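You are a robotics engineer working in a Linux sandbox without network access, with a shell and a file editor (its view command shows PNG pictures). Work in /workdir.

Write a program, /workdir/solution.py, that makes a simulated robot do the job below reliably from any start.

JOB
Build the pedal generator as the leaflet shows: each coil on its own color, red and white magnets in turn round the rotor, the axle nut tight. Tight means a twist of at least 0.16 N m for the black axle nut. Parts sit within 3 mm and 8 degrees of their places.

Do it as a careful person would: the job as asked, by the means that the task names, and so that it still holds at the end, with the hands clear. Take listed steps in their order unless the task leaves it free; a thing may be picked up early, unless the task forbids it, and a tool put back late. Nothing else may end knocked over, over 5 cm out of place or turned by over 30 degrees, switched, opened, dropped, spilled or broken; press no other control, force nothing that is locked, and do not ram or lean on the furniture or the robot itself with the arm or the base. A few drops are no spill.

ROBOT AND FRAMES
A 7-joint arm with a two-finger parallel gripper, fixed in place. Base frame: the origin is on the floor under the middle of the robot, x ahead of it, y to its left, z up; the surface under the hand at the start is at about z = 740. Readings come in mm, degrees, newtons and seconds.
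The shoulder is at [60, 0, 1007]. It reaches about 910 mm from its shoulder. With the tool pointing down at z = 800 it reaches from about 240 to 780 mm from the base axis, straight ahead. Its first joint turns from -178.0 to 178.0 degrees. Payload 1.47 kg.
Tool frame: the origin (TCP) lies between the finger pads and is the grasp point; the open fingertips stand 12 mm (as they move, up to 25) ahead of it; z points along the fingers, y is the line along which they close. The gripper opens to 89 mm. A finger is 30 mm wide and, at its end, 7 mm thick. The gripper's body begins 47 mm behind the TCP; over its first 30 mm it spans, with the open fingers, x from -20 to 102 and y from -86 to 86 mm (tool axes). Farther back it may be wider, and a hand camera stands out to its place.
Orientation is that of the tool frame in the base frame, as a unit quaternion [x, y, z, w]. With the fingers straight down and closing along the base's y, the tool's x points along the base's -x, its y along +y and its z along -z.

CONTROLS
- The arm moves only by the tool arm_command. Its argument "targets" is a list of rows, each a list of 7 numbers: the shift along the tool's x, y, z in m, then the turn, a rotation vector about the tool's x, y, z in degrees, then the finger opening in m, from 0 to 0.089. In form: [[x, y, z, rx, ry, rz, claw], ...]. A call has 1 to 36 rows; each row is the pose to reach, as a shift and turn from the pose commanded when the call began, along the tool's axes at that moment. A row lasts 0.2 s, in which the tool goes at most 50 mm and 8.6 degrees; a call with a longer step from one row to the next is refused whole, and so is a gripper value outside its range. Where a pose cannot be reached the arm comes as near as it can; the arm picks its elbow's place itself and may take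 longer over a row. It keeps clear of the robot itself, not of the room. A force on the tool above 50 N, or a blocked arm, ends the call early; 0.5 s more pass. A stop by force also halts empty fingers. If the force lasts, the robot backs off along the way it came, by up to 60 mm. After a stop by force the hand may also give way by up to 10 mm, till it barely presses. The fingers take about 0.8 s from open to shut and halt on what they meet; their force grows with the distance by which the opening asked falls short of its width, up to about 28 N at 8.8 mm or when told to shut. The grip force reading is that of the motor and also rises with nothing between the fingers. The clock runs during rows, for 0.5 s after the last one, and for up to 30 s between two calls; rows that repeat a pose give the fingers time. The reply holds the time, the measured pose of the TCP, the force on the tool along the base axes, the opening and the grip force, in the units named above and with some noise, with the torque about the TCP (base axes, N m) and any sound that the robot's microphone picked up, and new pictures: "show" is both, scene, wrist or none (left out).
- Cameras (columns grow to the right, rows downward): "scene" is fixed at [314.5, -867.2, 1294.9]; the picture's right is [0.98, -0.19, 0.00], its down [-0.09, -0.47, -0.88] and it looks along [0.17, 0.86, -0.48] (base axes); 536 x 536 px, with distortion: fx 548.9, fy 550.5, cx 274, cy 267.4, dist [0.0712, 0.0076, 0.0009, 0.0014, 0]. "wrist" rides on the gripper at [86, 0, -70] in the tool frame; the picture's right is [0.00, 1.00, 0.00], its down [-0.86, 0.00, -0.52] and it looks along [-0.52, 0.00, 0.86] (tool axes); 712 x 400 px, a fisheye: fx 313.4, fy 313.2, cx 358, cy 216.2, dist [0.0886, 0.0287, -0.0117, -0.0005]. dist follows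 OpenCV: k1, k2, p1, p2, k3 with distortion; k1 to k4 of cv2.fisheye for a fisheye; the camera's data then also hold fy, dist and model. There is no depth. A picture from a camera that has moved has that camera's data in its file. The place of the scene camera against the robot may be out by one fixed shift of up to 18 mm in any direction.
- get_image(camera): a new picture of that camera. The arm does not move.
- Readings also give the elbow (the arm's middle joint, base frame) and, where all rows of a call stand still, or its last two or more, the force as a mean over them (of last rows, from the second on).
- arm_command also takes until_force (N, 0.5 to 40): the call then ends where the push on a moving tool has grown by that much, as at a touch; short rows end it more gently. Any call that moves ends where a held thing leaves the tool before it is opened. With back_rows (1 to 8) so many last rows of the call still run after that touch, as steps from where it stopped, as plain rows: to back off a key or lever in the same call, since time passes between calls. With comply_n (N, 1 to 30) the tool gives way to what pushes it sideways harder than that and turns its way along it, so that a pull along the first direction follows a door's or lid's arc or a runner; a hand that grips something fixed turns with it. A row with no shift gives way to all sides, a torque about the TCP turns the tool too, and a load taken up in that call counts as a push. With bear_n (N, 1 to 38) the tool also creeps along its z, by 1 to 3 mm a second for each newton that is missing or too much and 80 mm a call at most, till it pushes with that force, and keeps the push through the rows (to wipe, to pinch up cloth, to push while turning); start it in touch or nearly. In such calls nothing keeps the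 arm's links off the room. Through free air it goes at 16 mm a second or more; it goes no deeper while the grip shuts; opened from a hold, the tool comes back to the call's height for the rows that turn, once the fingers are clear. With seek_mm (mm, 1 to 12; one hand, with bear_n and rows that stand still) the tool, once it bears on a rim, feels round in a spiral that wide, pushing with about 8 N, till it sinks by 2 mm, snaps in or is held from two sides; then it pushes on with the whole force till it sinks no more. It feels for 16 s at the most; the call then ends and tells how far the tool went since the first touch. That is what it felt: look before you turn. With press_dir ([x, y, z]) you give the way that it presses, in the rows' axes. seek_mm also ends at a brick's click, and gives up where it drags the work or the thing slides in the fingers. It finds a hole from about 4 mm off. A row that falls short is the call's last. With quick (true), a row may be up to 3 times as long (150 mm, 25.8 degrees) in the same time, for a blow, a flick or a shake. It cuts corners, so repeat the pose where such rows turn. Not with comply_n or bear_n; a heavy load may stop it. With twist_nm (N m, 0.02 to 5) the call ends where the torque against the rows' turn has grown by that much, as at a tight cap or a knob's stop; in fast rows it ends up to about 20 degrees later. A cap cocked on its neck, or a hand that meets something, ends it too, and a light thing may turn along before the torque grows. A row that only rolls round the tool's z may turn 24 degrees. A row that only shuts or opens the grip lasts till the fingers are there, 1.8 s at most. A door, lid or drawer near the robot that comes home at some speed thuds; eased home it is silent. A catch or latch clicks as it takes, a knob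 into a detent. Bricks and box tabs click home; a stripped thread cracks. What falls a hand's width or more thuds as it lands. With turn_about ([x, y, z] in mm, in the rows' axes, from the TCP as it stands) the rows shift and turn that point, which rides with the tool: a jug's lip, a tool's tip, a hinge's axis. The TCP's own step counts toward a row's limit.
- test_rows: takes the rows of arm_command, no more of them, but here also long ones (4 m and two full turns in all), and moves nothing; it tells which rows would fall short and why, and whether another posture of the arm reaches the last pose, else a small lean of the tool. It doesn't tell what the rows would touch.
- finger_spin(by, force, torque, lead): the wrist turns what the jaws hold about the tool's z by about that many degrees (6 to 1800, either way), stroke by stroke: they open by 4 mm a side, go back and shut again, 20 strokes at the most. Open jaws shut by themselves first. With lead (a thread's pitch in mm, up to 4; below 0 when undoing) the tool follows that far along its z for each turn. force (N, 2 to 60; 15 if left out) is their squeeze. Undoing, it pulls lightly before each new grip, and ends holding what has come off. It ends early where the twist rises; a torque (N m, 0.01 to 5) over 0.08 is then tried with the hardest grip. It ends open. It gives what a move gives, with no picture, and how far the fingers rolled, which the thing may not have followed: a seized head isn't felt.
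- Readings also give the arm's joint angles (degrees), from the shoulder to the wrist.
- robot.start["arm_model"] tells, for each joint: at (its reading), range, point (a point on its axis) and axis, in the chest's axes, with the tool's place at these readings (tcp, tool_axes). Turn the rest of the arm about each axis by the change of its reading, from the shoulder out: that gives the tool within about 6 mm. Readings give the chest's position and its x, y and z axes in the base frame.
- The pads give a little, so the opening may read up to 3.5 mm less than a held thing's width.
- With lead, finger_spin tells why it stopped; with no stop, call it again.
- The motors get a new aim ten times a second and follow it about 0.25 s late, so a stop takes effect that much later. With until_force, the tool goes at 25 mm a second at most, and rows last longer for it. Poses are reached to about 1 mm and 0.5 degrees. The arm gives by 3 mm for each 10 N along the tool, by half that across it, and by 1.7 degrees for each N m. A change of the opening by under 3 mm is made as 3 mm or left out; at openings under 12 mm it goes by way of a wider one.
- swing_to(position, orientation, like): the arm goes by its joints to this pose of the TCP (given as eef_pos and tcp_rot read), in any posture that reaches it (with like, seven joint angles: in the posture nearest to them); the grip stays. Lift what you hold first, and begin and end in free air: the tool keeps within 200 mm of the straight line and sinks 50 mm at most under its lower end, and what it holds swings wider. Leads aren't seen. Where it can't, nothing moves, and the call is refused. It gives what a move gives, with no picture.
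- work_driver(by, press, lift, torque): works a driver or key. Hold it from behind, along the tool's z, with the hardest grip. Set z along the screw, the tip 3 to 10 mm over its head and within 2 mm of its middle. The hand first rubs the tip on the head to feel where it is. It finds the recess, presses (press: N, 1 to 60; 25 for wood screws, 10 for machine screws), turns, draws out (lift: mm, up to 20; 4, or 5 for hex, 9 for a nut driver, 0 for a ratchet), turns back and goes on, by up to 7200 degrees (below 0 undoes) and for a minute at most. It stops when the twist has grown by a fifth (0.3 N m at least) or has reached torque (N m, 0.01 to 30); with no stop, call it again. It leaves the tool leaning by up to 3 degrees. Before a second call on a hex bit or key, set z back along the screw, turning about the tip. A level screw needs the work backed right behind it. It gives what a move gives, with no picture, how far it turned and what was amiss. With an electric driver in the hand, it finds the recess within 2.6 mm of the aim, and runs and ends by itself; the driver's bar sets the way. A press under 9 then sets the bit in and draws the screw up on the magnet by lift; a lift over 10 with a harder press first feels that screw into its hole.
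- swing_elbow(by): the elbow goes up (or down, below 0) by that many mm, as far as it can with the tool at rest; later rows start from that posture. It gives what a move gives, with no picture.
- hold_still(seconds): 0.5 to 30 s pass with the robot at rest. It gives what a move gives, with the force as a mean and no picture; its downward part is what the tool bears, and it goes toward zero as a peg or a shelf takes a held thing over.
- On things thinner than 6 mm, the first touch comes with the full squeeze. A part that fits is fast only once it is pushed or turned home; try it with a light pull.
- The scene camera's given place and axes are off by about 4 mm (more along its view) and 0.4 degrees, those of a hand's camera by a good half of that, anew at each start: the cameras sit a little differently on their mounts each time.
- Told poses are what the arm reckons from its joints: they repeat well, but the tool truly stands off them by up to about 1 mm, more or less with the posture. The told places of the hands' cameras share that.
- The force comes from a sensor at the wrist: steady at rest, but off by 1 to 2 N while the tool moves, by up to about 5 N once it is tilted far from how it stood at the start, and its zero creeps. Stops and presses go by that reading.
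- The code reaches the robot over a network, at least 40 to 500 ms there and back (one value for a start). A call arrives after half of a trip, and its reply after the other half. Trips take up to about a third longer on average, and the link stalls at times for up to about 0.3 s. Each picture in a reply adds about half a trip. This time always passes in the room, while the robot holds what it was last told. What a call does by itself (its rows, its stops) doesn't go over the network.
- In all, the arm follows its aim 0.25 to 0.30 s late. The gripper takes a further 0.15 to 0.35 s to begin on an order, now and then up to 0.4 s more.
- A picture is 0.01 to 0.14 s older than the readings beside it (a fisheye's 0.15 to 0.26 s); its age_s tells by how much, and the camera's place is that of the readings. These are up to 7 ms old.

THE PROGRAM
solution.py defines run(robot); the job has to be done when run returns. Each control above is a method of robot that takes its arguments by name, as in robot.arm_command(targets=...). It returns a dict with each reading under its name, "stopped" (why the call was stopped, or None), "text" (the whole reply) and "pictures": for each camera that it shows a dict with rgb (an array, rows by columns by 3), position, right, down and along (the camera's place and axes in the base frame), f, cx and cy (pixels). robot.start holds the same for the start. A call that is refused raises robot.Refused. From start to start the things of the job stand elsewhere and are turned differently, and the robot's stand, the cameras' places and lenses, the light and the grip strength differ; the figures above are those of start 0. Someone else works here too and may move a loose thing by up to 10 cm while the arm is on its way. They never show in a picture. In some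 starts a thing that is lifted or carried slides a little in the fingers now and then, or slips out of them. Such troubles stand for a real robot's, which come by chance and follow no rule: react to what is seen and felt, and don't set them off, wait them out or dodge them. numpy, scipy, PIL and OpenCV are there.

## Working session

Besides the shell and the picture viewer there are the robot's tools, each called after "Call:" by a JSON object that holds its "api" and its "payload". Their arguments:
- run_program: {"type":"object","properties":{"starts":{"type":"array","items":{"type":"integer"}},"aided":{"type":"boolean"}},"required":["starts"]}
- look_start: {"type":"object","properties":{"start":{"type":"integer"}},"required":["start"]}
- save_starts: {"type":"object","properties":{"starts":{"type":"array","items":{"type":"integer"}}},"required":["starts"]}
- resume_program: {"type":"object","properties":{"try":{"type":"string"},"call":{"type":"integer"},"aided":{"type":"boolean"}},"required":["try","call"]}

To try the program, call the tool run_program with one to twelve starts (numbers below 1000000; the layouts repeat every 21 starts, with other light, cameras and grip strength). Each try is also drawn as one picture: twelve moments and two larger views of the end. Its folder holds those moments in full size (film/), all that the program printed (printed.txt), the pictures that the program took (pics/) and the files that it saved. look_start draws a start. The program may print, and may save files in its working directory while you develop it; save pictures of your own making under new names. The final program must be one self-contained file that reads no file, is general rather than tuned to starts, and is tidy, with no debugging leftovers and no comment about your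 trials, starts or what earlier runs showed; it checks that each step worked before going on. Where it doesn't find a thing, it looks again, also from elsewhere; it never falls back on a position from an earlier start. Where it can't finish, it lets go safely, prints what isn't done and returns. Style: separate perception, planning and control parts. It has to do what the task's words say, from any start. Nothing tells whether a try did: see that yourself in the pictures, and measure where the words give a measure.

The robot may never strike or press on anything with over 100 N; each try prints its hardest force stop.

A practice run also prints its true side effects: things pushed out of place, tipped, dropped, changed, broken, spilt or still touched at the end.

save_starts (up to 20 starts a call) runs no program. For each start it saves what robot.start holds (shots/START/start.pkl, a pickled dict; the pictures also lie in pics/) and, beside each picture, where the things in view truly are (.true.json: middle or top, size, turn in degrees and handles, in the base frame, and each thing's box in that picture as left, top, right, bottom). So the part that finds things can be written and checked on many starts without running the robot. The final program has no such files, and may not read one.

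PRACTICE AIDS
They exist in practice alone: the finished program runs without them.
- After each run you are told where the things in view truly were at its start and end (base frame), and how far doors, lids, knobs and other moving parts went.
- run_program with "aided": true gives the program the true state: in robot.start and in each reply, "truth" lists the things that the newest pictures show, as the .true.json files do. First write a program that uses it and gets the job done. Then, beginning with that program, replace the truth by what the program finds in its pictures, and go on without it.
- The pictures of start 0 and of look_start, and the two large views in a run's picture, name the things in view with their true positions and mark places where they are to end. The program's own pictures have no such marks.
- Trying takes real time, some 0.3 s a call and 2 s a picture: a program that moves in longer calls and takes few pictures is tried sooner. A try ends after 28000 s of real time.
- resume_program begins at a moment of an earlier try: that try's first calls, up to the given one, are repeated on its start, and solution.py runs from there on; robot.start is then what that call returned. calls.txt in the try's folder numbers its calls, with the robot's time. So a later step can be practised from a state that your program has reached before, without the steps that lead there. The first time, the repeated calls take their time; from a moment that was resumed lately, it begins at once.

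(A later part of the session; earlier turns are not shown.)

```bash
cat /workdir/runs/033*/notes.txt; ls /workdir/runs/033*; ls /workdir/dev; wc -l /workdir/dev/*.py
```

```text
42 0 [ 679.1 -357.5  793.5] [-32.6  55.4   3.2  64.3   0.   52.7 -19.1] [-0.4  0.3  1.2]
43 0 before []
43 0 [array([ 679., -358.,  830.]), array([ 679., -358.,  867.]), array([ 679., -358.,  904.]), array([ 654., -325.,  904.]), array([ 629., -292.,  904.]), array([ 604., -259.,  904.]), array([ 578., -227.,  904.]), array([ 553., -194.,  904.]), array([ 528., -161.,  904.]), array([ 503., -129.,  904.]), array([478., -96., 904.])]
44 133 [477.3 -96.5 904.6] [-24.1  -8.4  10.9 139.3   2.4  41.1  -1.8] [0.0, 0.0, -0.01]
gripper_width: 32.0
gripper_force: 28.1
joint angles: [-24.1, -8.4, 10.9, 139.3, 2.4, 41.1, -1.8]
elbow: [71.2, 5.9, 1304.0]
joints allow a turn about the tool's z of: [180.0, -170.0]
chest position: [0.0, 0.0, 1007.0]
chest axes: [[1.0, 0.0, 0.0], [0.0, 1.0, 0.0], [0.0, 0.0, 1.0]]
45 133 after []
calls.txt
film
film.png
log.pkl
notes.txt
pics
printed.txt
solution.py
arm.py
b1.py
brief.py
cal0.pkl
cam.py
cat.py
ctl.py
data.py
e3.py
ed.py
geo.py
hook.py
job.py
lg.py
log0.pkl
mk.sh
old
plan.py
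r1.py
r10.py
r11.py
r12.py
r13.py
r14.py
r15.py
r2.py
r3.py
r4.py
r5.py
r6.py
r7.py
r8.py
r9.py
scene12.pkl
scene22.pkl
scene23.pkl
scene24.pkl
scene25.pkl
scene26.pkl
scene27.pkl
scene29.pkl
scene30.pkl
scene31.pkl
scene32.pkl
scene35.pkl
scene36.pkl
scene37.pkl
scene38.pkl
scene39.pkl
scene40.pkl
scene41.pkl
scene42.pkl
scene7.pkl
see.py
show.py
shp.py
t1.py
t10.py
t11.py
t12.py
t13.py
t2.py
t3.py
t4.py
t5.py
t6.py
t7.py
t8.py
t9.py
v1.py
v2.py
vw.py
    81 /workdir/dev/arm.py
    41 /workdir/dev/b1.py
    29 /workdir/dev/brief.py
    38 /workdir/dev/cam.py
   153 /workdir/dev/cat.py
    88 /workdir/dev/ctl.py
    10 /workdir/dev/data.py
    22 /workdir/dev/e3.py
     9 /workdir/dev/ed.py
   147 /workdir/dev/geo.py
    61 /workdir/dev/hook.py
   379 /workdir/dev/job.py
     9 /workdir/dev/lg.py
   308 /workdir/dev/plan.py
    12 /workdir/dev/r1.py
    37 /workdir/dev/r10.py
    40 /workdir/dev/r11.py
    28 /workdir/dev/r12.py
    22 /workdir/dev/r13.py
    42 /workdir/dev/r14.py
    14 /workdir/dev/r15.py
    22 /workdir/dev/r2.py
     7 /workdir/dev/r3.py
    11 /workdir/dev/r4.py
    13 /workdir/dev/r5.py
    33 /workdir/dev/r6.py
     5 /workdir/dev/r7.py
    15 /workdir/dev/r8.py
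    10 /workdir/dev/r9.py
   510 /workdir/dev/see.py
    14 /workdir/dev/show.py
    66 /workdir/dev/shp.py
    16 /workdir/dev/t1.py
    22 /workdir/dev/t10.py
    13 /workdir/dev/t11.py
     8 /workdir/dev/t12.py
    14 /workdir/dev/t13.py
    18 /workdir/dev/t2.py
     9 /workdir/dev/t3.py
     5 /workdir/dev/t4.py
    36 /workdir/dev/t5.py
     3 /workdir/dev/t6.py
     9 /workdir/dev/t7.py
     8 /workdir/dev/t8.py
    11 /workdir/dev/t9.py
    12 /workdir/dev/v1.py
     7 /workdir/dev/v2.py
   135 /workdir/dev/vw.py
  2602 total
```

```bash
cd /workdir/dev; cat geo.py shp.py cat.py
```

```text
from contextlib import suppress
from dataclasses import dataclass, replace
from functools import cache, cached_property
from itertools import product

import cv2
import numpy as np
from scipy.linalg import block_diag
from scipy.optimize import least_squares
from scipy.spatial import ConvexHull
from scipy.spatial.transform import Rotation

UP = np.array([0.0, 0.0, 1.0])


def frame(origin=(0, 0, 0), axes=None):
    """A rigid pose as a 4 x 4 matrix."""
    pose = np.eye(4)
    pose[:3, 3] = origin
    if axes is not None:
        pose[:3, :3] = axes
    return pose


def turn(axis, degrees):
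    """A pure rotation about 'x', 'y', 'z' or a unit vector."""
    axis = np.eye(3)["xyz".index(axis)] if isinstance(axis, str) else np.asarray(axis)
    return frame(axes=cv2.Rodrigues(axis * np.radians(degrees))[0])


def shift(x=0.0, y=0.0, z=0.0):
    return frame((x, y, z))


def invert(pose):
    return frame(-pose[:3, :3].T @ pose[:3, 3], pose[:3, :3].T)


def carry(pose, points):
    return np.asarray(points) @ pose[:3, :3].T + pose[:3, 3]


def unit(v):
    return v / (np.linalg.norm(v, axis=-1, keepdims=True) + 1e-12)


def nudge(pose, step):
    """The pose shifted by step[:3] and turned about its own origin by step[3:] (radians)."""
    return frame(pose[:3, 3] + step[:3], cv2.Rodrigues(np.asarray(step[3:], float))[0] @ pose[:3, :3])


def difference(pose, other):
    """The step that nudges `other` onto `pose`."""
    return np.r_[pose[:3, 3] - other[:3, 3], Rotation.from_matrix(pose[:3, :3] @ other[:3, :3].T).as_rotvec()]


def angle_between(a, b):
    return np.degrees(np.arccos(np.clip(unit(a) @ unit(b), -1, 1)))


def azimuth(v):
    return np.degrees(np.arctan2(v[1], v[0]))


def wrap(degrees, period=360):
    return (degrees + period / 2) % period - period / 2


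def spun_towards(pose, other, symmetry=0):
    """The pose, turned about its z as near to the other as steps of 1/symmetry of a turn allow (0: any turn)."""
    twist = azimuth((invert(pose) @ other)[:, 0])
    return pose @ turn("z", twist - wrap(twist, 360 / symmetry) if symmetry else twist)


class Solid:
    """A box, or a cylinder along its z, given by its pose and half sizes."""

    def __init__(self, pose, half, round_=False):
        self.pose, self.half, self.round = pose, np.asarray(half, float), round_

    def moved(self, pose):
        return Solid(pose @ self.pose, self.half, self.round)

    def local(self, points):
        return (points - self.pose[:3, 3]) @ self.pose[:3, :3]

    def corners(self):
        return carry(self.pose, (np.array(list(np.ndindex(2, 2, 2))) * 2 - 1) * self.half)

    def surface(self, spacing):
        """Points spread over its faces."""
        counts = np.int32(np.ceil(2 * self.half / spacing)) + 1
        grid = np.stack(np.meshgrid(*[np.linspace(-1, 1, count) for count in counts]), -1).reshape(-1, 3)
        grid = grid[np.abs(grid).max(1) > 0.999]
        if self.round:
            grid[:, :2] = unit(grid[:, :2]) * np.abs(grid[:, :2]).max(1, keepdims=True)
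        return carry(self.pose, grid * self.half)

    def distance(self, points):
        q = np.abs(self.local(points))
        if self.round:
            q = np.stack([np.hypot(q[..., 0], q[..., 1]), q[..., 2]], -1) - self.half[1:]
        else:
            q = q - self.half
        return np.linalg.norm(np.maximum(q, 0), axis=-1) + np.minimum(q.max(-1), 0)

    def distance_in_plan(self, points):
        """The distance from an upright solid, whatever the points' height."""
        return Solid(self.pose, (*self.half[:2], 2000), self.round).distance(points)

    def hides(self, points, eye, margin):
        """Which of the points this solid, grown by the margin, hides from the eye."""
        start = self.local(points)
        way = self.local(eye) - start + 1e-9
        half = np.maximum(self.half + margin, 0.01)
        a, b = (-half - start) / way, (half - start) / way
        enter, leave = np.minimum(a, b).max(-1), np.maximum(a, b).min(-1)
        if self.round:
            square = (way[..., :2] ** 2).sum(-1)
            middle = -(start[..., :2] * way[..., :2]).sum(-1) / square
            root = np.sqrt(np.maximum(middle ** 2 - ((start[..., :2] ** 2).sum(-1) - half[0] ** 2) / square, 0))
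            enter, leave = np.maximum(enter, middle - root), np.minimum(leave, middle + root)
        return np.maximum(enter, 0) < np.minimum(leave, 1)


def box(low, high):
    low, high = np.array(low, float), np.array(high, float)
    return Solid(frame((low + high) / 2), np.abs(high - low) / 2)


def cylinder(radius, z0, z1, x=0.0, y=0.0):
    return Solid(shift(x, y, (z0 + z1) / 2), (radius, radius, abs(z1 - z0) / 2), True)


def regular_polygon(corners, radius, phase=0.0):
    angles = np.radians(phase) + np.arange(corners) * 2 * np.pi / corners
    return radius * np.stack([np.cos(angles), np.sin(angles)], 1)


def hexagon(across_flats):
    """A hexagon with corners on the x axis and flats facing along y."""
    return regular_polygon(6, across_flats / np.sqrt(3))


def rectangle(length, width, x=0.0, bearing=0.0):
    corners = np.array([[1, 1], [-1, 1], [-1, -1], [1, -1]]) * (length / 2, width / 2) + (x, 0)
    return corners @ turn("z", bearing)[:2, :2].T
class Shape:
    """A thing's solids, and its edges as samples: point, tangent and the normals of the two faces that meet there."""

    def __init__(self, spacing=2.5):
        self.spacing, self.solids = spacing, []
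        self.edges, self.smooth = np.zeros((0, 4, 3)), np.zeros(0, bool)

    def add_edges(self, *columns, smooth=False):
        edges = np.stack(np.broadcast_arrays(*columns), 1)
        self.edges, self.smooth = np.vstack([self.edges, edges]), np.r_[self.smooth, [smooth] * len(edges)]

    def circle(self, radius, z, face=UP, rim=False, at=(0, 0)):
        """A circle on a flat face, or (rim) between that face and a barrel."""
        count = int(np.clip(2 * np.pi * radius / self.spacing, 16, 72))
        out = np.c_[regular_polygon(count, 1), np.zeros(count)]
        self.add_edges(out * radius + (*at, z), np.cross(UP, out), face, out if rim else face)

    def line(self, start, end, face, other, smooth=False):
        count = max(3, int(np.linalg.norm(end - start) / self.spacing))
        along = np.linspace(0, 1, count + 2)[1:-1, None]
        self.add_edges(start + along * (end - start), unit(end - start), face, other, smooth=smooth)

    def outline(self, corners, z, face=UP, rim=False):
        corners = np.c_[corners, np.full(len(corners), z)]
        for start, end in zip(corners, np.roll(corners, -1, 0)):
            self.line(start, end, face, unit(np.cross(end - start, UP)) if rim else face)

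    def walls(self, corners, z0, z1, smooth=False):
        flat = np.c_[corners, np.zeros(len(corners))]
        sides = unit(np.cross(np.roll(flat, -1, 0) - flat, UP))
        for corner, side, other in zip(flat, sides, np.roll(sides, 1, 0)):
            self.line(corner + z0 * UP, corner + z1 * UP, side, other, smooth)

    def band(self, radius, z):
        """A line round a barrel; its short normals make it count only where it is seen squarely."""
        out = np.c_[regular_polygon(18, 1), np.zeros(18)]
        self.add_edges(out * radius + (0, 0, z), np.cross(UP, out), 0.3 * out, 0.3 * out)

    def barrel(self, radius, z0, z1, foot=True, waist=0.0):
        self.solids.append(cylinder(radius, z0, z1))
        self.circle(radius, z1, UP, True)
        if foot:
            self.circle(radius, z0, -UP, True)
        if z1 - z0 > 5:
            self.walls(regular_polygon(40, radius - waist), z0, z1, smooth=True)

    def include(self, other, pose):
        """Adds another shape at this pose."""
        edges = other.edges @ pose[:3, :3].T
        edges[:, 0] += pose[:3, 3]
        self.edges, self.smooth = np.vstack([self.edges, edges]), np.r_[self.smooth, other.smooth]
        self.solids += [solid.moved(pose) for solid in other.solids]

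    def facing(self, eyes):
        """Which edge samples are turned to each eye (in the shape's frame); smooth walls count where they graze."""
        sight = unit(eyes[..., None, :] - self.edges[:, 0])
        one, other = (sight * self.edges[:, 2]).sum(-1), (sight * self.edges[:, 3]).sum(-1)
        grazed = (one * other < 0) & (np.abs(sight[..., 2]) < 0.95)
        return np.where(self.smooth, grazed, np.maximum(one, other) > 0.17)

    def visible(self, eye):
        points, tangents = self.edges[self.facing(eye), :2].transpose(1, 0, 2)
        if len(self.solids) > 1:
            seen = ~np.any([solid.hides(points, eye, -0.5) for solid in self.solids], 0)
            points, tangents = points[seen], tangents[seen]
        return points, tangents
TABLE, BOARD, PLATE = 740.0, 748.0, 753.5
POSTS = regular_polygon(6, 46.0)
POST_HEIGHT, AXLE_TOP = 18.8, 107.6
ROTOR_DISC, HUB_TOP, POCKET_RADIUS, POCKET_FLOOR, POCKET_DEPTH = 11.2, 51.4, 46.0, 3.0, 6.5


@dataclass(eq=False)
class Kind:
    """A kind of thing. Its frame is at the middle of its underside."""
    name: str
    colour: str
    count: int
    radius: float
    height: float
    shape: Shape
    width: float            # between the fingers
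    bite: float             # how far below its top the fingertips go
    symmetry: int = 0       # how many turns about its axis look alike; 0 for a round thing
    reversible: bool = False
    tilts: tuple = tuple(range(0, 91, 15))     # the tilts at which it is looked for
    skirt: float = 0.0      # the height of a wide foot below where it is gripped

    @property
    def small(self):
        return self.radius < 20

    def inwards(self, points):
        """Edge points drawn in a little, to where the thing's own colour shows."""
        middle = np.array([0, 0, self.height / 2 if self.small else points[:, 2].min()])
        return middle + (points - middle) * (0.75 if self.small else 0.88)


def ring_kind(name, colour, count, radius, height, hole, bite, waist=0.0, bands=()):
    shape = Shape()
    shape.barrel(radius, 0, height, waist=waist)
    for z in bands:
        shape.band(radius - waist, z)
    shape.circle(hole, height, UP)
    shape.circle(hole, 0, -UP)
    tilts = tuple(range(0, 91 if height > radius else 46, 15))
    return Kind(name, colour, count, radius, height, shape, 2 * radius, bite, 0, True, tilts)


def magnet_kind(colour):
    shape, corners = Shape(), rectangle(21.6, 13.6)
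    shape.outline(corners, 17, UP, True)
    shape.outline(corners, 0, -UP, True)
    shape.walls(corners, 0, 17)
    shape.solids = [box((-11, -7, 0), (11, 7, 17))]
    return Kind(colour + " magnet", colour, 4, 11, 17, shape, 14, 7.3, 2)


def nut_kind():
    shape = Shape()
    shape.barrel(14.6, 4.4, 14.9)
    shape.circle(4.1, 14.9)
    shape.solids.append(cylinder(8, 0, 4.4))
    shape.circle(8, 0, -UP)
    return Kind("nut", "black", 1, 14.6, 14.9, shape, 29.3, 10, tilts=(0, 15, 30, 45))


def stator_kind():
    shape, top = Shape(4), PLATE - TABLE
    shape.outline(rectangle(145.4, 145.4), top)
    shape.solids = [box((-75, -75, 0), (75, 75, top)), cylinder(6, 0, AXLE_TOP)]
    for post in POSTS:
        shape.circle(19.6, top, at=post)
        shape.solids.append(cylinder(5, 0, top + POST_HEIGHT, *post))
    return Kind("stator", "plate", 1, 75, top, shape, 0, 0, 2, tilts=(0,))


def hub_shape():
    shape = Shape()
    shape.outline(hexagon(32.3), HUB_TOP, UP, True)
    shape.walls(hexagon(32.3), ROTOR_DISC, HUB_TOP)
    shape.circle(6, HUB_TOP)
    shape.solids.append(cylinder(17, 0, HUB_TOP))
    return shape


def rotor_kind():
    shape = Shape()
    shape.barrel(61.75, 0, ROTOR_DISC)
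    shape.include(HUB, np.eye(4))
    for bearing in range(0, 360, 45):
        shape.outline(rectangle(22.7, 14.7, POCKET_RADIUS, bearing), ROTOR_DISC)
    return Kind("rotor", "steel", 1, 62, HUB_TOP, shape, 32.3, 30, 2, tilts=(0, 7), skirt=ROTOR_DISC)


def cover_kind():
    shape = Shape()
    shape.barrel(58.3, 0, 2, foot=False)
    shape.barrel(24.4, 2, 15, foot=False)
    shape.outline(hexagon(32.8), 15)
    return Kind("cover", "steel", 1, 58.3, 15, shape, 48.8, 11, 6, tilts=(0, 7), skirt=2)


def pulley_kind():
    shape = Shape()
    shape.barrel(26.8, 0, 16)
    shape.outline(hexagon(32.6), 16, UP)
    shape.outline(hexagon(32.6), 0, -UP)
    return Kind("pulley", "teal", 1, 27, 16, shape, 53.6, 12, 6, True, (0, 10, 20))


HUB = hub_shape()
STATOR, ROTOR, COVER, PULLEY = stator_kind(), rotor_kind(), cover_kind(), pulley_kind()
COILS = {colour: ring_kind(colour + " coil", colour, 2, 15, 20, 5.5, 14, 0.7, (6.2, 13.8)) for colour in ("blue", "green", "yellow")}
RED_MAGNET, WHITE_MAGNET = magnet_kind("red"), magnet_kind("white")
SLEEVE = ring_kind("sleeve", "brass", 1, 11, 21.7, 6.2, 10)
BEARING = ring_kind("bearing", "steel", 1, 12.6, 9, 6.3, 7)
NUT = nut_kind()
MAGNETS = RED_MAGNET, WHITE_MAGNET
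LOOSE_KINDS = ROTOR, COVER, PULLEY, *COILS.values(), RED_MAGNET, NUT, SLEEVE, WHITE_MAGNET, BEARING


def lowest(kind, pose):
    return pose[2, 3] if kind is STATOR else carry(pose, kind.shape.edges[:, 0])[:, 2].min()


@dataclass(eq=False)
class Part:
    kind: Kind
    pose: np.ndarray
    since: int = 0          # the first view that shows it where it is now
    base: "Part" = None     # the stator or the rotor, once it is fitted to it

    @property
    def centre(self):
        return carry(self.pose, (0, 0, self.kind.height / 2))

    @property
    def bottom(self):
        return lowest(self.kind, self.pose)

    @property
    def astray(self):
        """Whether it lies on the generator rather than on the table or a board."""
        return self.base is None and self.bottom > BOARD + 2

    @property
    def tilt(self):
        return angle_between(self.pose[:3, 2], UP)

    @property
    def flat(self):
        """Whether it rests level, on a face or on its side."""
        rise = np.abs(self.pose[2, :3])
        return rise.max() > 0.9995 or (not self.kind.symmetry and rise[2] < 0.02)

    @property
    def solids(self):
        return [solid.moved(self.pose) for solid in self.kind.shape.solids]
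```

```bash
cd /workdir/dev; cat vw.py arm.py ctl.py hook.py mk.sh r1.py
```

```text
CAMERA_SEAT = np.array([85.7, 0.0, -70.3])
TABLE_COLOUR = np.array([0.56, 0.61, 0.59])
# Middle and spread of the hue, range of the saturation, and least brightness.
HUES = {"red": (0, 12, 0.5, 2, 0.15), "blue": (222, 16, 0.45, 2, 0.2), "green": (128, 22, 0.4, 2, 0.2),
        "yellow": (50, 9, 0.62, 2, 0.35), "teal": (182, 14, 0.45, 2, 0.15), "brass": (40, 18, 0.58, 2, 0.15),
        "wood": (36, 10, 0.25, 0.58, 0.35)}


def fingertip(opening):
    """How far the fingertips stand ahead of the TCP; the fingers swing on links of 55 mm."""
    return np.sqrt(55.0 ** 2 - (opening / 2 - 9.0) ** 2) - 30.0


def finger_solids(opening):
    tip, inner, solids = fingertip(opening), opening / 2, []
    for side in (-1, 1):
        solids += [box((-15.5, side * inner, tip - 16), (15.5, side * (inner + 7), tip)),
                   box((-15.5, side * inner, tip - 62), (15.5, side * (inner + 13), tip - 15)),
                   box((-16, side * inner, tip - 85), (16, side * (inner + 22), tip - 40)),
                   box((-8, side * inner, tip - 100), (8, side * (inner + 42), tip - 52))]
    return solids


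class View:
    """One picture of the wrist camera, with the lens model and the hand that stands in its way."""

    def __init__(self, picture, tool, opening):
        self.rgb = np.asarray(picture["rgb"])
        self.image = cv2.GaussianBlur(self.rgb.astype(np.float32), (0, 0), 0.7)
        self.focal = np.array([picture["f"], picture["fy"]])
        self.centre = np.array([picture["cx"], picture["cy"]])
        self.lens = np.asarray(picture["dist"], float)
        axes = Rotation.from_matrix(np.array([picture[k] for k in ("right", "down", "along")]).T).as_matrix()
        self.told = frame(carry(tool, CAMERA_SEAT), axes)
        self.told_tool, self.opening = tool, opening
        self.remount(np.eye(4))

    @cached_property
    def colours(self):
        """A mask for each colour of the job, with the table top as the white balance."""
        red, green, blue = self.image.transpose(2, 0, 1)
        table = (np.ptp(self.image, axis=2) < 0.25 * green) & (green > 70) & (green > 0.5125 * (red + blue))
        balance = np.median(self.image[table], 0) if table.mean() > 0.02 else TABLE_COLOUR * 255
        even = np.float32(self.image * (TABLE_COLOUR / balance))
        hue, saturation, value = cv2.cvtColor(even, cv2.COLOR_RGB2HSV).transpose(2, 0, 1)
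        masks = {name: (np.abs(wrap(hue - middle)) < spread) & (saturation > low) & (saturation < high) & (value > dim)
                 for name, (middle, spread, low, high, dim) in HUES.items()}
        pale = even.min(2)
        greenish = even[..., 1] > 0.515 * (even[..., 0] + even[..., 2])
        masks["table"] = greenish & (saturation < 0.2) & (value > 0.3) & (value < 0.75)
        masks["steel"] = ~greenish & (saturation < 0.25) & (value > 0.25)
        masks["white"] = (saturation < 0.2) & (pale > 0.4) & (masks["steel"] | (pale > 0.68))
        masks["paper"] = (saturation < 0.15) & (pale > 0.68)
        masks["black"] = (value < 0.34) & (np.ptp(even, axis=2) < 0.07)
        masks["plate"] = masks["black"] | masks["blue"] | masks["green"] | masks["yellow"]
        masks["generator"] = masks["plate"] | masks["steel"] | masks["teal"]
        return {name: mask.astype(np.uint8) for name, mask in masks.items()}

    @cached_property
    def edge_maps(self):
        """How well an edge is shown at or near each pixel, for each of eight directions of its normal."""
        across, down = (cv2.Sobel(self.image, -1, *order, scale=0.125) for order in ((1, 0), (0, 1)))
        xx, yy, xy = (across * across).sum(2), (down * down).sum(2), (across * down).sum(2)
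        slope, direction = np.sqrt(xx + yy), np.arctan2(2 * xy, xx - yy)
        strength = slope * slope / (slope * slope + 60)
        maps = [strength * np.maximum(np.cos(direction - np.float32(k * np.pi / 4)), 0) for k in range(8)]
        return np.uint8(255 * np.array([cv2.GaussianBlur(one, (0, 0), 0.8) for one in maps]))

    def remount(self, correction):
        """Applies a correction of the camera's seat on the hand."""
        self.pose = self.told @ correction
        self.eye = self.pose[:3, 3]
        self.fingers = [solid.moved(self.told_tool) for solid in finger_solids(self.opening)]
        self.finger_row = self.project(np.vstack([solid.corners() for solid in self.fingers]))[:, 1].min() - 8

    def bend(self, angle):
        a2, k = angle * angle, self.lens
        return angle * (1 + a2 * (k[0] + a2 * (k[1] + a2 * (k[2] + a2 * k[3]))))

    def project(self, points):
        q = (points - self.eye) @ self.pose[:3, :3]
        off = np.hypot(q[..., 0], q[..., 1]) + 1e-9
        angle = np.minimum(np.arctan2(off, q[..., 2]), 1.4)
        return q[..., :2] * (self.bend(angle) / off)[..., None] * self.focal + self.centre

    def rays(self, pixels):
        q = (np.asarray(pixels, float) - self.centre) / self.focal
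        bent = np.linalg.norm(q, axis=-1, keepdims=True) + 1e-9
        table = np.linspace(0, 1.4, 400)
        angle = np.interp(bent, self.bend(table), table)
        return np.concatenate([q / bent * np.sin(angle), np.cos(angle)], -1) @ self.pose[:3, :3].T

    def on_level(self, pixels, z):
        rays = self.rays(pixels)
        return self.eye + rays * (z - self.eye[2]) / np.minimum(rays[..., 2:], -1e-3)

    def shows(self, points, blockers=()):
        pixels = self.project(points)
        seen = np.all((pixels > 3) & (pixels < np.array(self.rgb.shape[1::-1]) - 4), -1)
        seen &= np.linalg.norm((pixels - self.centre) / self.focal, axis=-1) < 1.15
        aside = np.abs((points - self.told_tool[:3, 3]) @ self.told_tool[:3, 1])
        doubtful = seen & (pixels[..., 1] > self.finger_row) & (aside > self.opening / 2 + 2)
        if doubtful.any():
            seen[doubtful] = ~np.any([solid.hides(points[doubtful], self.eye, 1.2) for solid in self.fingers], 0)
        for solid in blockers:
            seen &= ~solid.hides(points, self.eye, 0.8)
        return seen

    def sample(self, image, pixels):
        flat = pixels.reshape(len(pixels), -1, 2).astype(np.float32)
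        values = cv2.remap(image, flat, None, cv2.INTER_LINEAR, borderMode=cv2.BORDER_REPLICATE)
        return values.reshape(pixels.shape[:-1] + image.shape[2:])

    def outline(self, shape, pose, blockers=()):
        """The shape's visible edge samples: their points (shape's frame), pixels and normals in the picture."""
        points, tangents = shape.visible(carry(invert(pose), self.eye))
        seen = self.shows(carry(pose, points), blockers)
        points, tangents = points[seen], tangents[seen]
        pixels = self.project(carry(pose, points))
        along = unit(self.project(carry(pose, points + 0.2 * tangents)) - pixels)
        return points, pixels, along[:, ::-1] * (1, -1)

    def find_edges(self, pixels, normals, reach):
        """For each sample, the offset along its normal to the likeliest edge within reach, and its strength."""
        steps = np.arange(-np.ceil(2 * reach) - 2, np.ceil(2 * reach) + 3) / 2
        grid = pixels[:, None, None] + normals[:, None, None] * steps[:, None, None] \
            + (normals[:, ::-1] * (1, -1))[:, None, None] * np.array([-1.2, 0, 1.2])[:, None]
        profile = self.sample(self.image, grid).mean(2)
        slope = np.linalg.norm(profile[:, 2:] - profile[:, :-2], axis=-1)
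        before, here, after = slope[:, :-2], slope[:, 1:-1], slope[:, 2:]
        strength = here / (here + 10) * ((here >= before) & (here > after))
        best = np.argmax(strength * np.exp(-(steps[2:-2] / reach) ** 2), 1)
        pick = np.arange(len(best)), best
        fine = (after - before)[pick] / np.maximum(4 * (2 * here - before - after)[pick], 1e-3)
        return steps[2:-2][best] + np.clip(fine, -0.25, 0.25), strength[pick]
WIDE = 89.0


def hand_axes(bearing, lean=0.0):
    """Fingers down, the camera on the side of this bearing; a positive lean tips the fingers that way."""
    return turn("z", bearing) @ turn("x", 180) @ turn("y", lean)


class Kinematics:
    """The arm's joints, to tell in advance which poses it reaches and in what posture."""

    def __init__(self, start):
        model, chest = start["arm_model"], np.array(start["chest position"], float)
        self.rest, self.limits = np.radians(model["at"]), np.radians(model["range"])
        self.points, self.axes = np.array(model["point"]) + chest, unit(np.array(model["axis"], float))
        self.tcp = np.array(model["tcp"]) + chest
        self.tool = Rotation.from_matrix(np.array(model["tool_axes"]).T).as_matrix()
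        self.shoulder = self.points[0]

    def forward(self, joints):
        rotation, offset = np.tile(np.eye(3), (len(joints), 1, 1)), np.zeros((len(joints), 3))
        points, axes = [], []
        for point, axis, angle in zip(self.points, self.axes, (joints - self.rest).T):
            points.append(rotation @ point + offset)
            axes.append(rotation @ axis)
            rotation = rotation @ Rotation.from_rotvec(np.outer(angle, axis)).as_matrix()
            offset = points[-1] - rotation @ point
        return rotation @ self.tcp + offset, rotation @ self.tool, np.stack(points, 1), np.stack(axes, 1)

    def solve(self, poses):
        """Elbow-up postures for the poses: joint angles (degrees), whether each is reached, and the joints' places."""
        poses = np.reshape(poses, (-1, 4, 4))
        goal, goal_axes = poses[:, :3, 3], poses[:, :3, :3]
        wrist = goal - 250 * goal_axes[:, :, 2] - self.shoulder
        joints = np.tile(np.radians([0.0, 10, 0, 90, 0, 80, 0]), (len(poses), 1))
        joints[:, 0] = np.arctan2(wrist[:, 1], wrist[:, 0])
        rest = self.forward(joints)[1].transpose(0, 2, 1) @ goal_axes
        joints[:, 6] = np.arctan2(rest[:, 1, 0] - rest[:, 0, 1], rest[:, 0, 0] + rest[:, 1, 1])
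        low, high = (self.limits[:6] + np.radians([8, -8])).T
        low[3], high[3] = np.radians([30, 162])
        for _ in range(25):
            tcp, tool, points, axes = self.forward(joints)
            error = np.hstack([(goal - tcp) / 300, Rotation.from_matrix(goal_axes @ tool.transpose(0, 2, 1)).as_rotvec()])
            jacobian = np.concatenate([np.cross(axes, tcp[:, None] - points) / 300, axes], 2)
            jacobian[:, 2] = 0
            step = (jacobian @ np.linalg.solve(jacobian.transpose(0, 2, 1) @ jacobian + 1e-3 * np.eye(6), error[..., None]))[..., 0]
            joints += step * np.minimum(1, 0.4 / (np.abs(step).max(1, keepdims=True) + 1e-9))
            joints[:, :6] = np.clip(joints[:, :6], low, high)
        return wrap(np.degrees(joints)), np.linalg.norm(error, axis=1) < 0.003, points


def swing_and_twist(start, end, near=0.0):
    """The turn between two poses as a tilt (rotation vector) and a roll about the tool's z (degrees, nearest to `near`)."""
    axis = np.cross(start[:3, 2], end[:3, 2])
    tilt = unit(axis) * np.radians(angle_between(start[:3, 2], end[:3, 2]))
    rest = (cv2.Rodrigues(tilt)[0] @ start[:3, :3]).T @ end[:3, :3]
    return tilt, near + wrap(azimuth(rest[:, 0]) - near)


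def glide(start, end, stride=45.0, roll_near=0.0):
    """Poses on the straight way from start to end, each within one row's reach of the last."""
    tilt, roll = swing_and_twist(start, end, roll_near)
    way, lean = end[:3, 3] - start[:3, 3], np.degrees(np.linalg.norm(tilt))
    count = int(max(1, np.ceil(np.linalg.norm(way) / stride), np.ceil(lean / 7)))
    room = np.sqrt((8.2 * count) ** 2 - lean ** 2)
    spins = int(np.ceil(max(abs(roll) - room, 0) / 23))
    apart = np.sign(roll) * min(abs(roll), 23 * spins)

    def at(share, rolled):
        return nudge(start, np.r_[way, tilt] * share) @ turn("z", (roll - apart) * share + rolled)

    half = count // 2
    return ([at(k / count, 0) for k in range(1, half + 1)]
            + [at(half / count, apart * k / spins) for k in range(1, spins + 1)]
            + [at(k / count, apart) for k in range(half + 1, count + 1)])


def within_row(start, end):
    step = difference(invert(start) @ end, np.eye(4))
    rolls_only = np.linalg.norm(step[:3]) < 0.01 and np.linalg.norm(step[3:5]) < 1e-4
    return np.linalg.norm(step[:3]) < 49 and np.degrees(np.linalg.norm(step[3:])) < (23.5 if rolls_only else 8.4)
class Trouble(Exception):
    """A step didn't go as planned."""


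class Arm:
    """Moves the tool through poses in the base frame, and keeps the last readings."""

    def __init__(self, robot, scene):
        self.robot, self.scene, self.reading = robot, scene, robot.start
        self.kinematics = Kinematics(robot.start)
        self.claw, self.aim = WIDE, self.pose

    @property
    def pose(self):
        return frame(self.reading["eef_pos"], Rotation.from_quat(self.reading["tcp_rot"]).as_matrix())

    @property
    def opening(self):
        return self.reading["gripper_width"]

    @property
    def wrist_roll(self):
        return self.reading["joint angles"][6]

    @property
    def wound_up(self):
        """By how much the first joint is off its angle in the plain posture; the robot lets it wander as the wrist rolls."""
        return abs(self.reading["joint angles"][0] - self.kinematics.solve(self.pose)[0][0, 0])

    def is_at(self, goal):
        miss = difference(self.pose, goal)
        return np.linalg.norm(miss[:3]) < 10 and np.degrees(np.linalg.norm(miss[3:])) < 6 and abs(self.reading["joint angles"][0]) < 165

    def roll_to(self, goal):
        """About how far the tool has to roll on its way to the goal so that the last joint stays within its range."""
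        now, then = self.kinematics.solve([self.pose, goal])[0]
        return then[6] - (self.wrist_roll + wrap(now[6] - self.wrist_roll)) - wrap(then[0] - now[0])

    def follow(self, poses, claw=None, look=False, **options):
        """Runs through the poses; gives why the arm stopped early, if it did."""
        self.claw = self.claw if claw is None else float(np.clip(claw, 0, WIDE))
        steps = [self.aim]
        for pose in poses:
            steps += [pose] if within_row(steps[-1], pose) else glide(steps[-1], pose)
        steps = steps[1:] + [steps[-1]] * (2 if look else 0)
        while steps:
            batch, steps = steps[:36], steps[36:]
            rows = [difference(invert(self.aim) @ pose, np.eye(4)) for pose in batch]
            rows = [[*row[:3] / 1000, *np.degrees(row[3:]), self.claw / 1000] for row in rows]
            self.reading = self.robot.arm_command(targets=np.array(rows).tolist(), show="wrist" if look and not steps else "none", **options)
            self.track(batch[-1], options)
            if self.reading["stopped"]:
                return self.reading["stopped"]
            if steps:
                steps = glide(self.aim, batch[-1])[:-1] + steps if not within_row(self.aim, steps[0]) else steps

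    def track(self, goal, options):
        """Keeps up with the pose that the robot takes as commanded, from which the next rows count."""
        if self.reading["stopped"] and "until_force" in options:
            way = unit(goal[:3, 3] - self.aim[:3, 3])
            goal = frame(way * (way @ difference(self.pose, goal)[:3])) @ goal
        miss = difference(self.pose, goal)
        close = np.linalg.norm(miss[:3]) < 2 and np.degrees(np.linalg.norm(miss[3:])) < 0.8 and set(options) <= {"until_force"}
        self.aim = nudge(goal, 0.15 * miss) if close else self.pose

    def swing(self, goal):
        """Goes to the goal by the joints, into the plain posture; tells whether the robot has allowed that."""
        try:
            self.reading = self.robot.swing_to(position=goal[:3, 3].tolist(), orientation=Rotation.from_matrix(goal[:3, :3]).as_quat().tolist(),
                                               like=self.kinematics.solve(goal)[0][0].tolist())
        except self.robot.Refused as why:
            note("  swing refused", why)
            return False
        self.aim = self.pose
        note("  swing", self.reading["joint angles"], self.reading["stopped"])
        return True

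    def spin(self, pitch, torque):
        """Screws down what is between the fingers for a while; tells whether it has come to a stop."""
        self.reading = self.robot.finger_spin(by=1800, force=15, torque=torque, lead=pitch)
        self.aim, self.claw = self.pose, self.opening
        note("  spin", self.pose[:3, 3], self.reading["text"].split("fingers rolled")[-1].replace("\n", " "))
        return bool(self.reading["stopped"])

    def view(self):
        view = View(self.reading["pictures"]["wrist"], self.pose, self.opening)
        self.scene.add(view)
        return view
# ---- dev harness
import pickle, time, traceback, os
np.set_printoptions(suppress=True, precision=2, linewidth=200)
class Spy:
    def __init__(self, robot): self.r, self.start, self.n, self.t, self.truths = robot, robot.start, 0, 0, {}
    def __getattr__(self, name):
        if name == 'Refused': return self.r.Refused
        def call(**k):
            r = getattr(self.r, name)(**k); self.n += 1; self.t = r.get('time_s', getattr(self, 't', 0))
            if r.get('stopped') and r['stopped'][15:45] not in SEEN: SEEN.add(r['stopped'][15:45]); note('STOP:', r['stopped'])
            if r.get('pictures') and r.get('truth'): self.truths[self.n] = r['truth']
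            return r
        return call
SPY = None; SEEN = set()
LOG = []
def note(*a):
    line = ' '.join(map(str, ['%d %.0f' % (getattr(SPY, 'n', 0), getattr(SPY, 't', 0)), *[np.round(x, 2) if isinstance(x, np.ndarray) or (isinstance(x, list) and x and isinstance(x[0], float)) else x for x in a]]))
    LOG.append(line)
    if os.environ.get('V'): _print(line)
_print = print
def print(*a, **k):
    if SPY is not None: note('!!', *a); _print(LOG[-1][:200])
    else: _print(*a, **k)
KINDS = {k.name: k for k in (STATOR, *LOOSE_KINDS)}
def snap(b):
    sc = b.scene; P = lambda p: p and (p.kind.name, p.pose.copy(), p.since, p.base and p.base.kind.name)
    return dict(n=SPY.n if SPY else 0, stator=P(sc.stator), parts=[P(p) for p in sc.parts], held=P(b.held), grip=b.grip and (b.grip.tool, b.grip.width, b.grip.cost), solids=[[(s.pose, s.half) for s in l] for l in (sc.boards, sc.fixtures)],
                edge=sc.table_edge, corr=sc.correction, nviews=len(sc.views), claw=b.arm.claw)
def restore(b, s, pics):
    sc = b.scene; P = lambda p: p and Part(KINDS[p[0]], *p[1:])
    sc.stator, sc.parts, b.held, b.grip = P(s['stator']), [P(p) for p in s['parts']], P(s['held']), s.get('grip') and Grip(*s['grip'])
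    for p in sc.parts:
        if p.base is True: p.base = 'stator' if p.kind in (*COILS.values(), SLEEVE, ROTOR) else 'rotor'
        p.base = (sc.stator if p.base == 'stator' else sc.of_kind(ROTOR)[0]) if p.base else None
    sc.boards, sc.fixtures = [[Solid(*x) for x in l] for l in s['solids']]; sc.table_edge, sc.correction, b.arm.claw = s['edge'], s['corr'], s['claw']
    sc.views = []; b.first_grip = b.grip
    for p in pics[:s['nviews']]: sc.add(View(*p))
_init = View.__init__
def _keep(self, *a): self.raw = a; _init(self, *a)
View.__init__ = _keep
_fih = Builder.fit_in_hand
HANDS = []
def _fih2(self, view):
    before = self.arm.pose @ invert(self.grip.tool); _fih(self, view); T = self.arm.reading.get('truth'); true = None
    if T and self.held:
        c = self.held.centre; t = min(T, key=lambda t: np.linalg.norm(np.array(t['centre']) - c)); true = (np.array(t['centre']), t.get('tilt'))
        R = self.arm.pose[:3, :3]; note('    truth-before', (true[0] - Part(self.held.kind, before).centre) @ R, 'truth-fit', (true[0] - c) @ R, t['name'], t.get('tilt'), '%.0f' % self.held.tilt)
    if self.held: HANDS.append((len(self.scene.views) - 1, self.held.kind.name, before, self.held.pose.copy(), true))
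Builder.fit_in_hand = _fih2
def dev_run(robot, body, resume=None):
    global SPY
    SPY = Spy(robot); snaps = {}; L = None
    if resume:
        L = pickle.load(open(resume[0], 'rb')); SPY.start = dict(L['start'], **{k: v for k, v in robot.start.items() if k != 'arm_model'})
    b = Builder(SPY)
    if resume: restore(b, L['snaps'][resume[1]], L['pics']); SPY.n = L['snaps'][resume[1]]['n']; b.extra = L['extra']
    def mark(tag): snaps[tag] = snap(b); note('==', tag)
    try: body(b, mark)
    except Exception: print('CRASH'); LOG.append(traceback.format_exc()); _print(traceback.format_exc(limit=-3))
    open('notes.txt', 'w').write('\n'.join(LOG) + '\n')
    pickle.dump(dict(start={k: v for k, v in SPY.start.items() if k != 'pictures'}, snaps=snaps, pics=[v.raw for v in b.scene.views], hands=HANDS, truths=SPY.truths, extra=getattr(b, 'extra', None)), open('log.pkl', 'wb'))
#!/bin/bash
cd /workdir/dev; for f in geo shp cat vw see arm plan ctl job hook $1; do cat $f.py; echo; echo; done > ../solution.py; python3 -c "exec(open('/workdir/solution.py').read())"
_run = run
def run(robot):
    def body(b, mark):
        try:
            b.survey(); seats = plan_seats(b.scene, b.shoulder); b.extra = [(s.kind.name, s.base.name, s.pose, s.entry, s.drop) for s in seats]
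            for k, seat in enumerate(seats):
                mark('%d' % k); note(seat.kind.name); b.fit(seat)
            mark('20'); print('DONE')
        except Trouble as t:
            print('GAVE UP', t); mark('x')
        b.withdraw()
    dev_run(robot, body)
```

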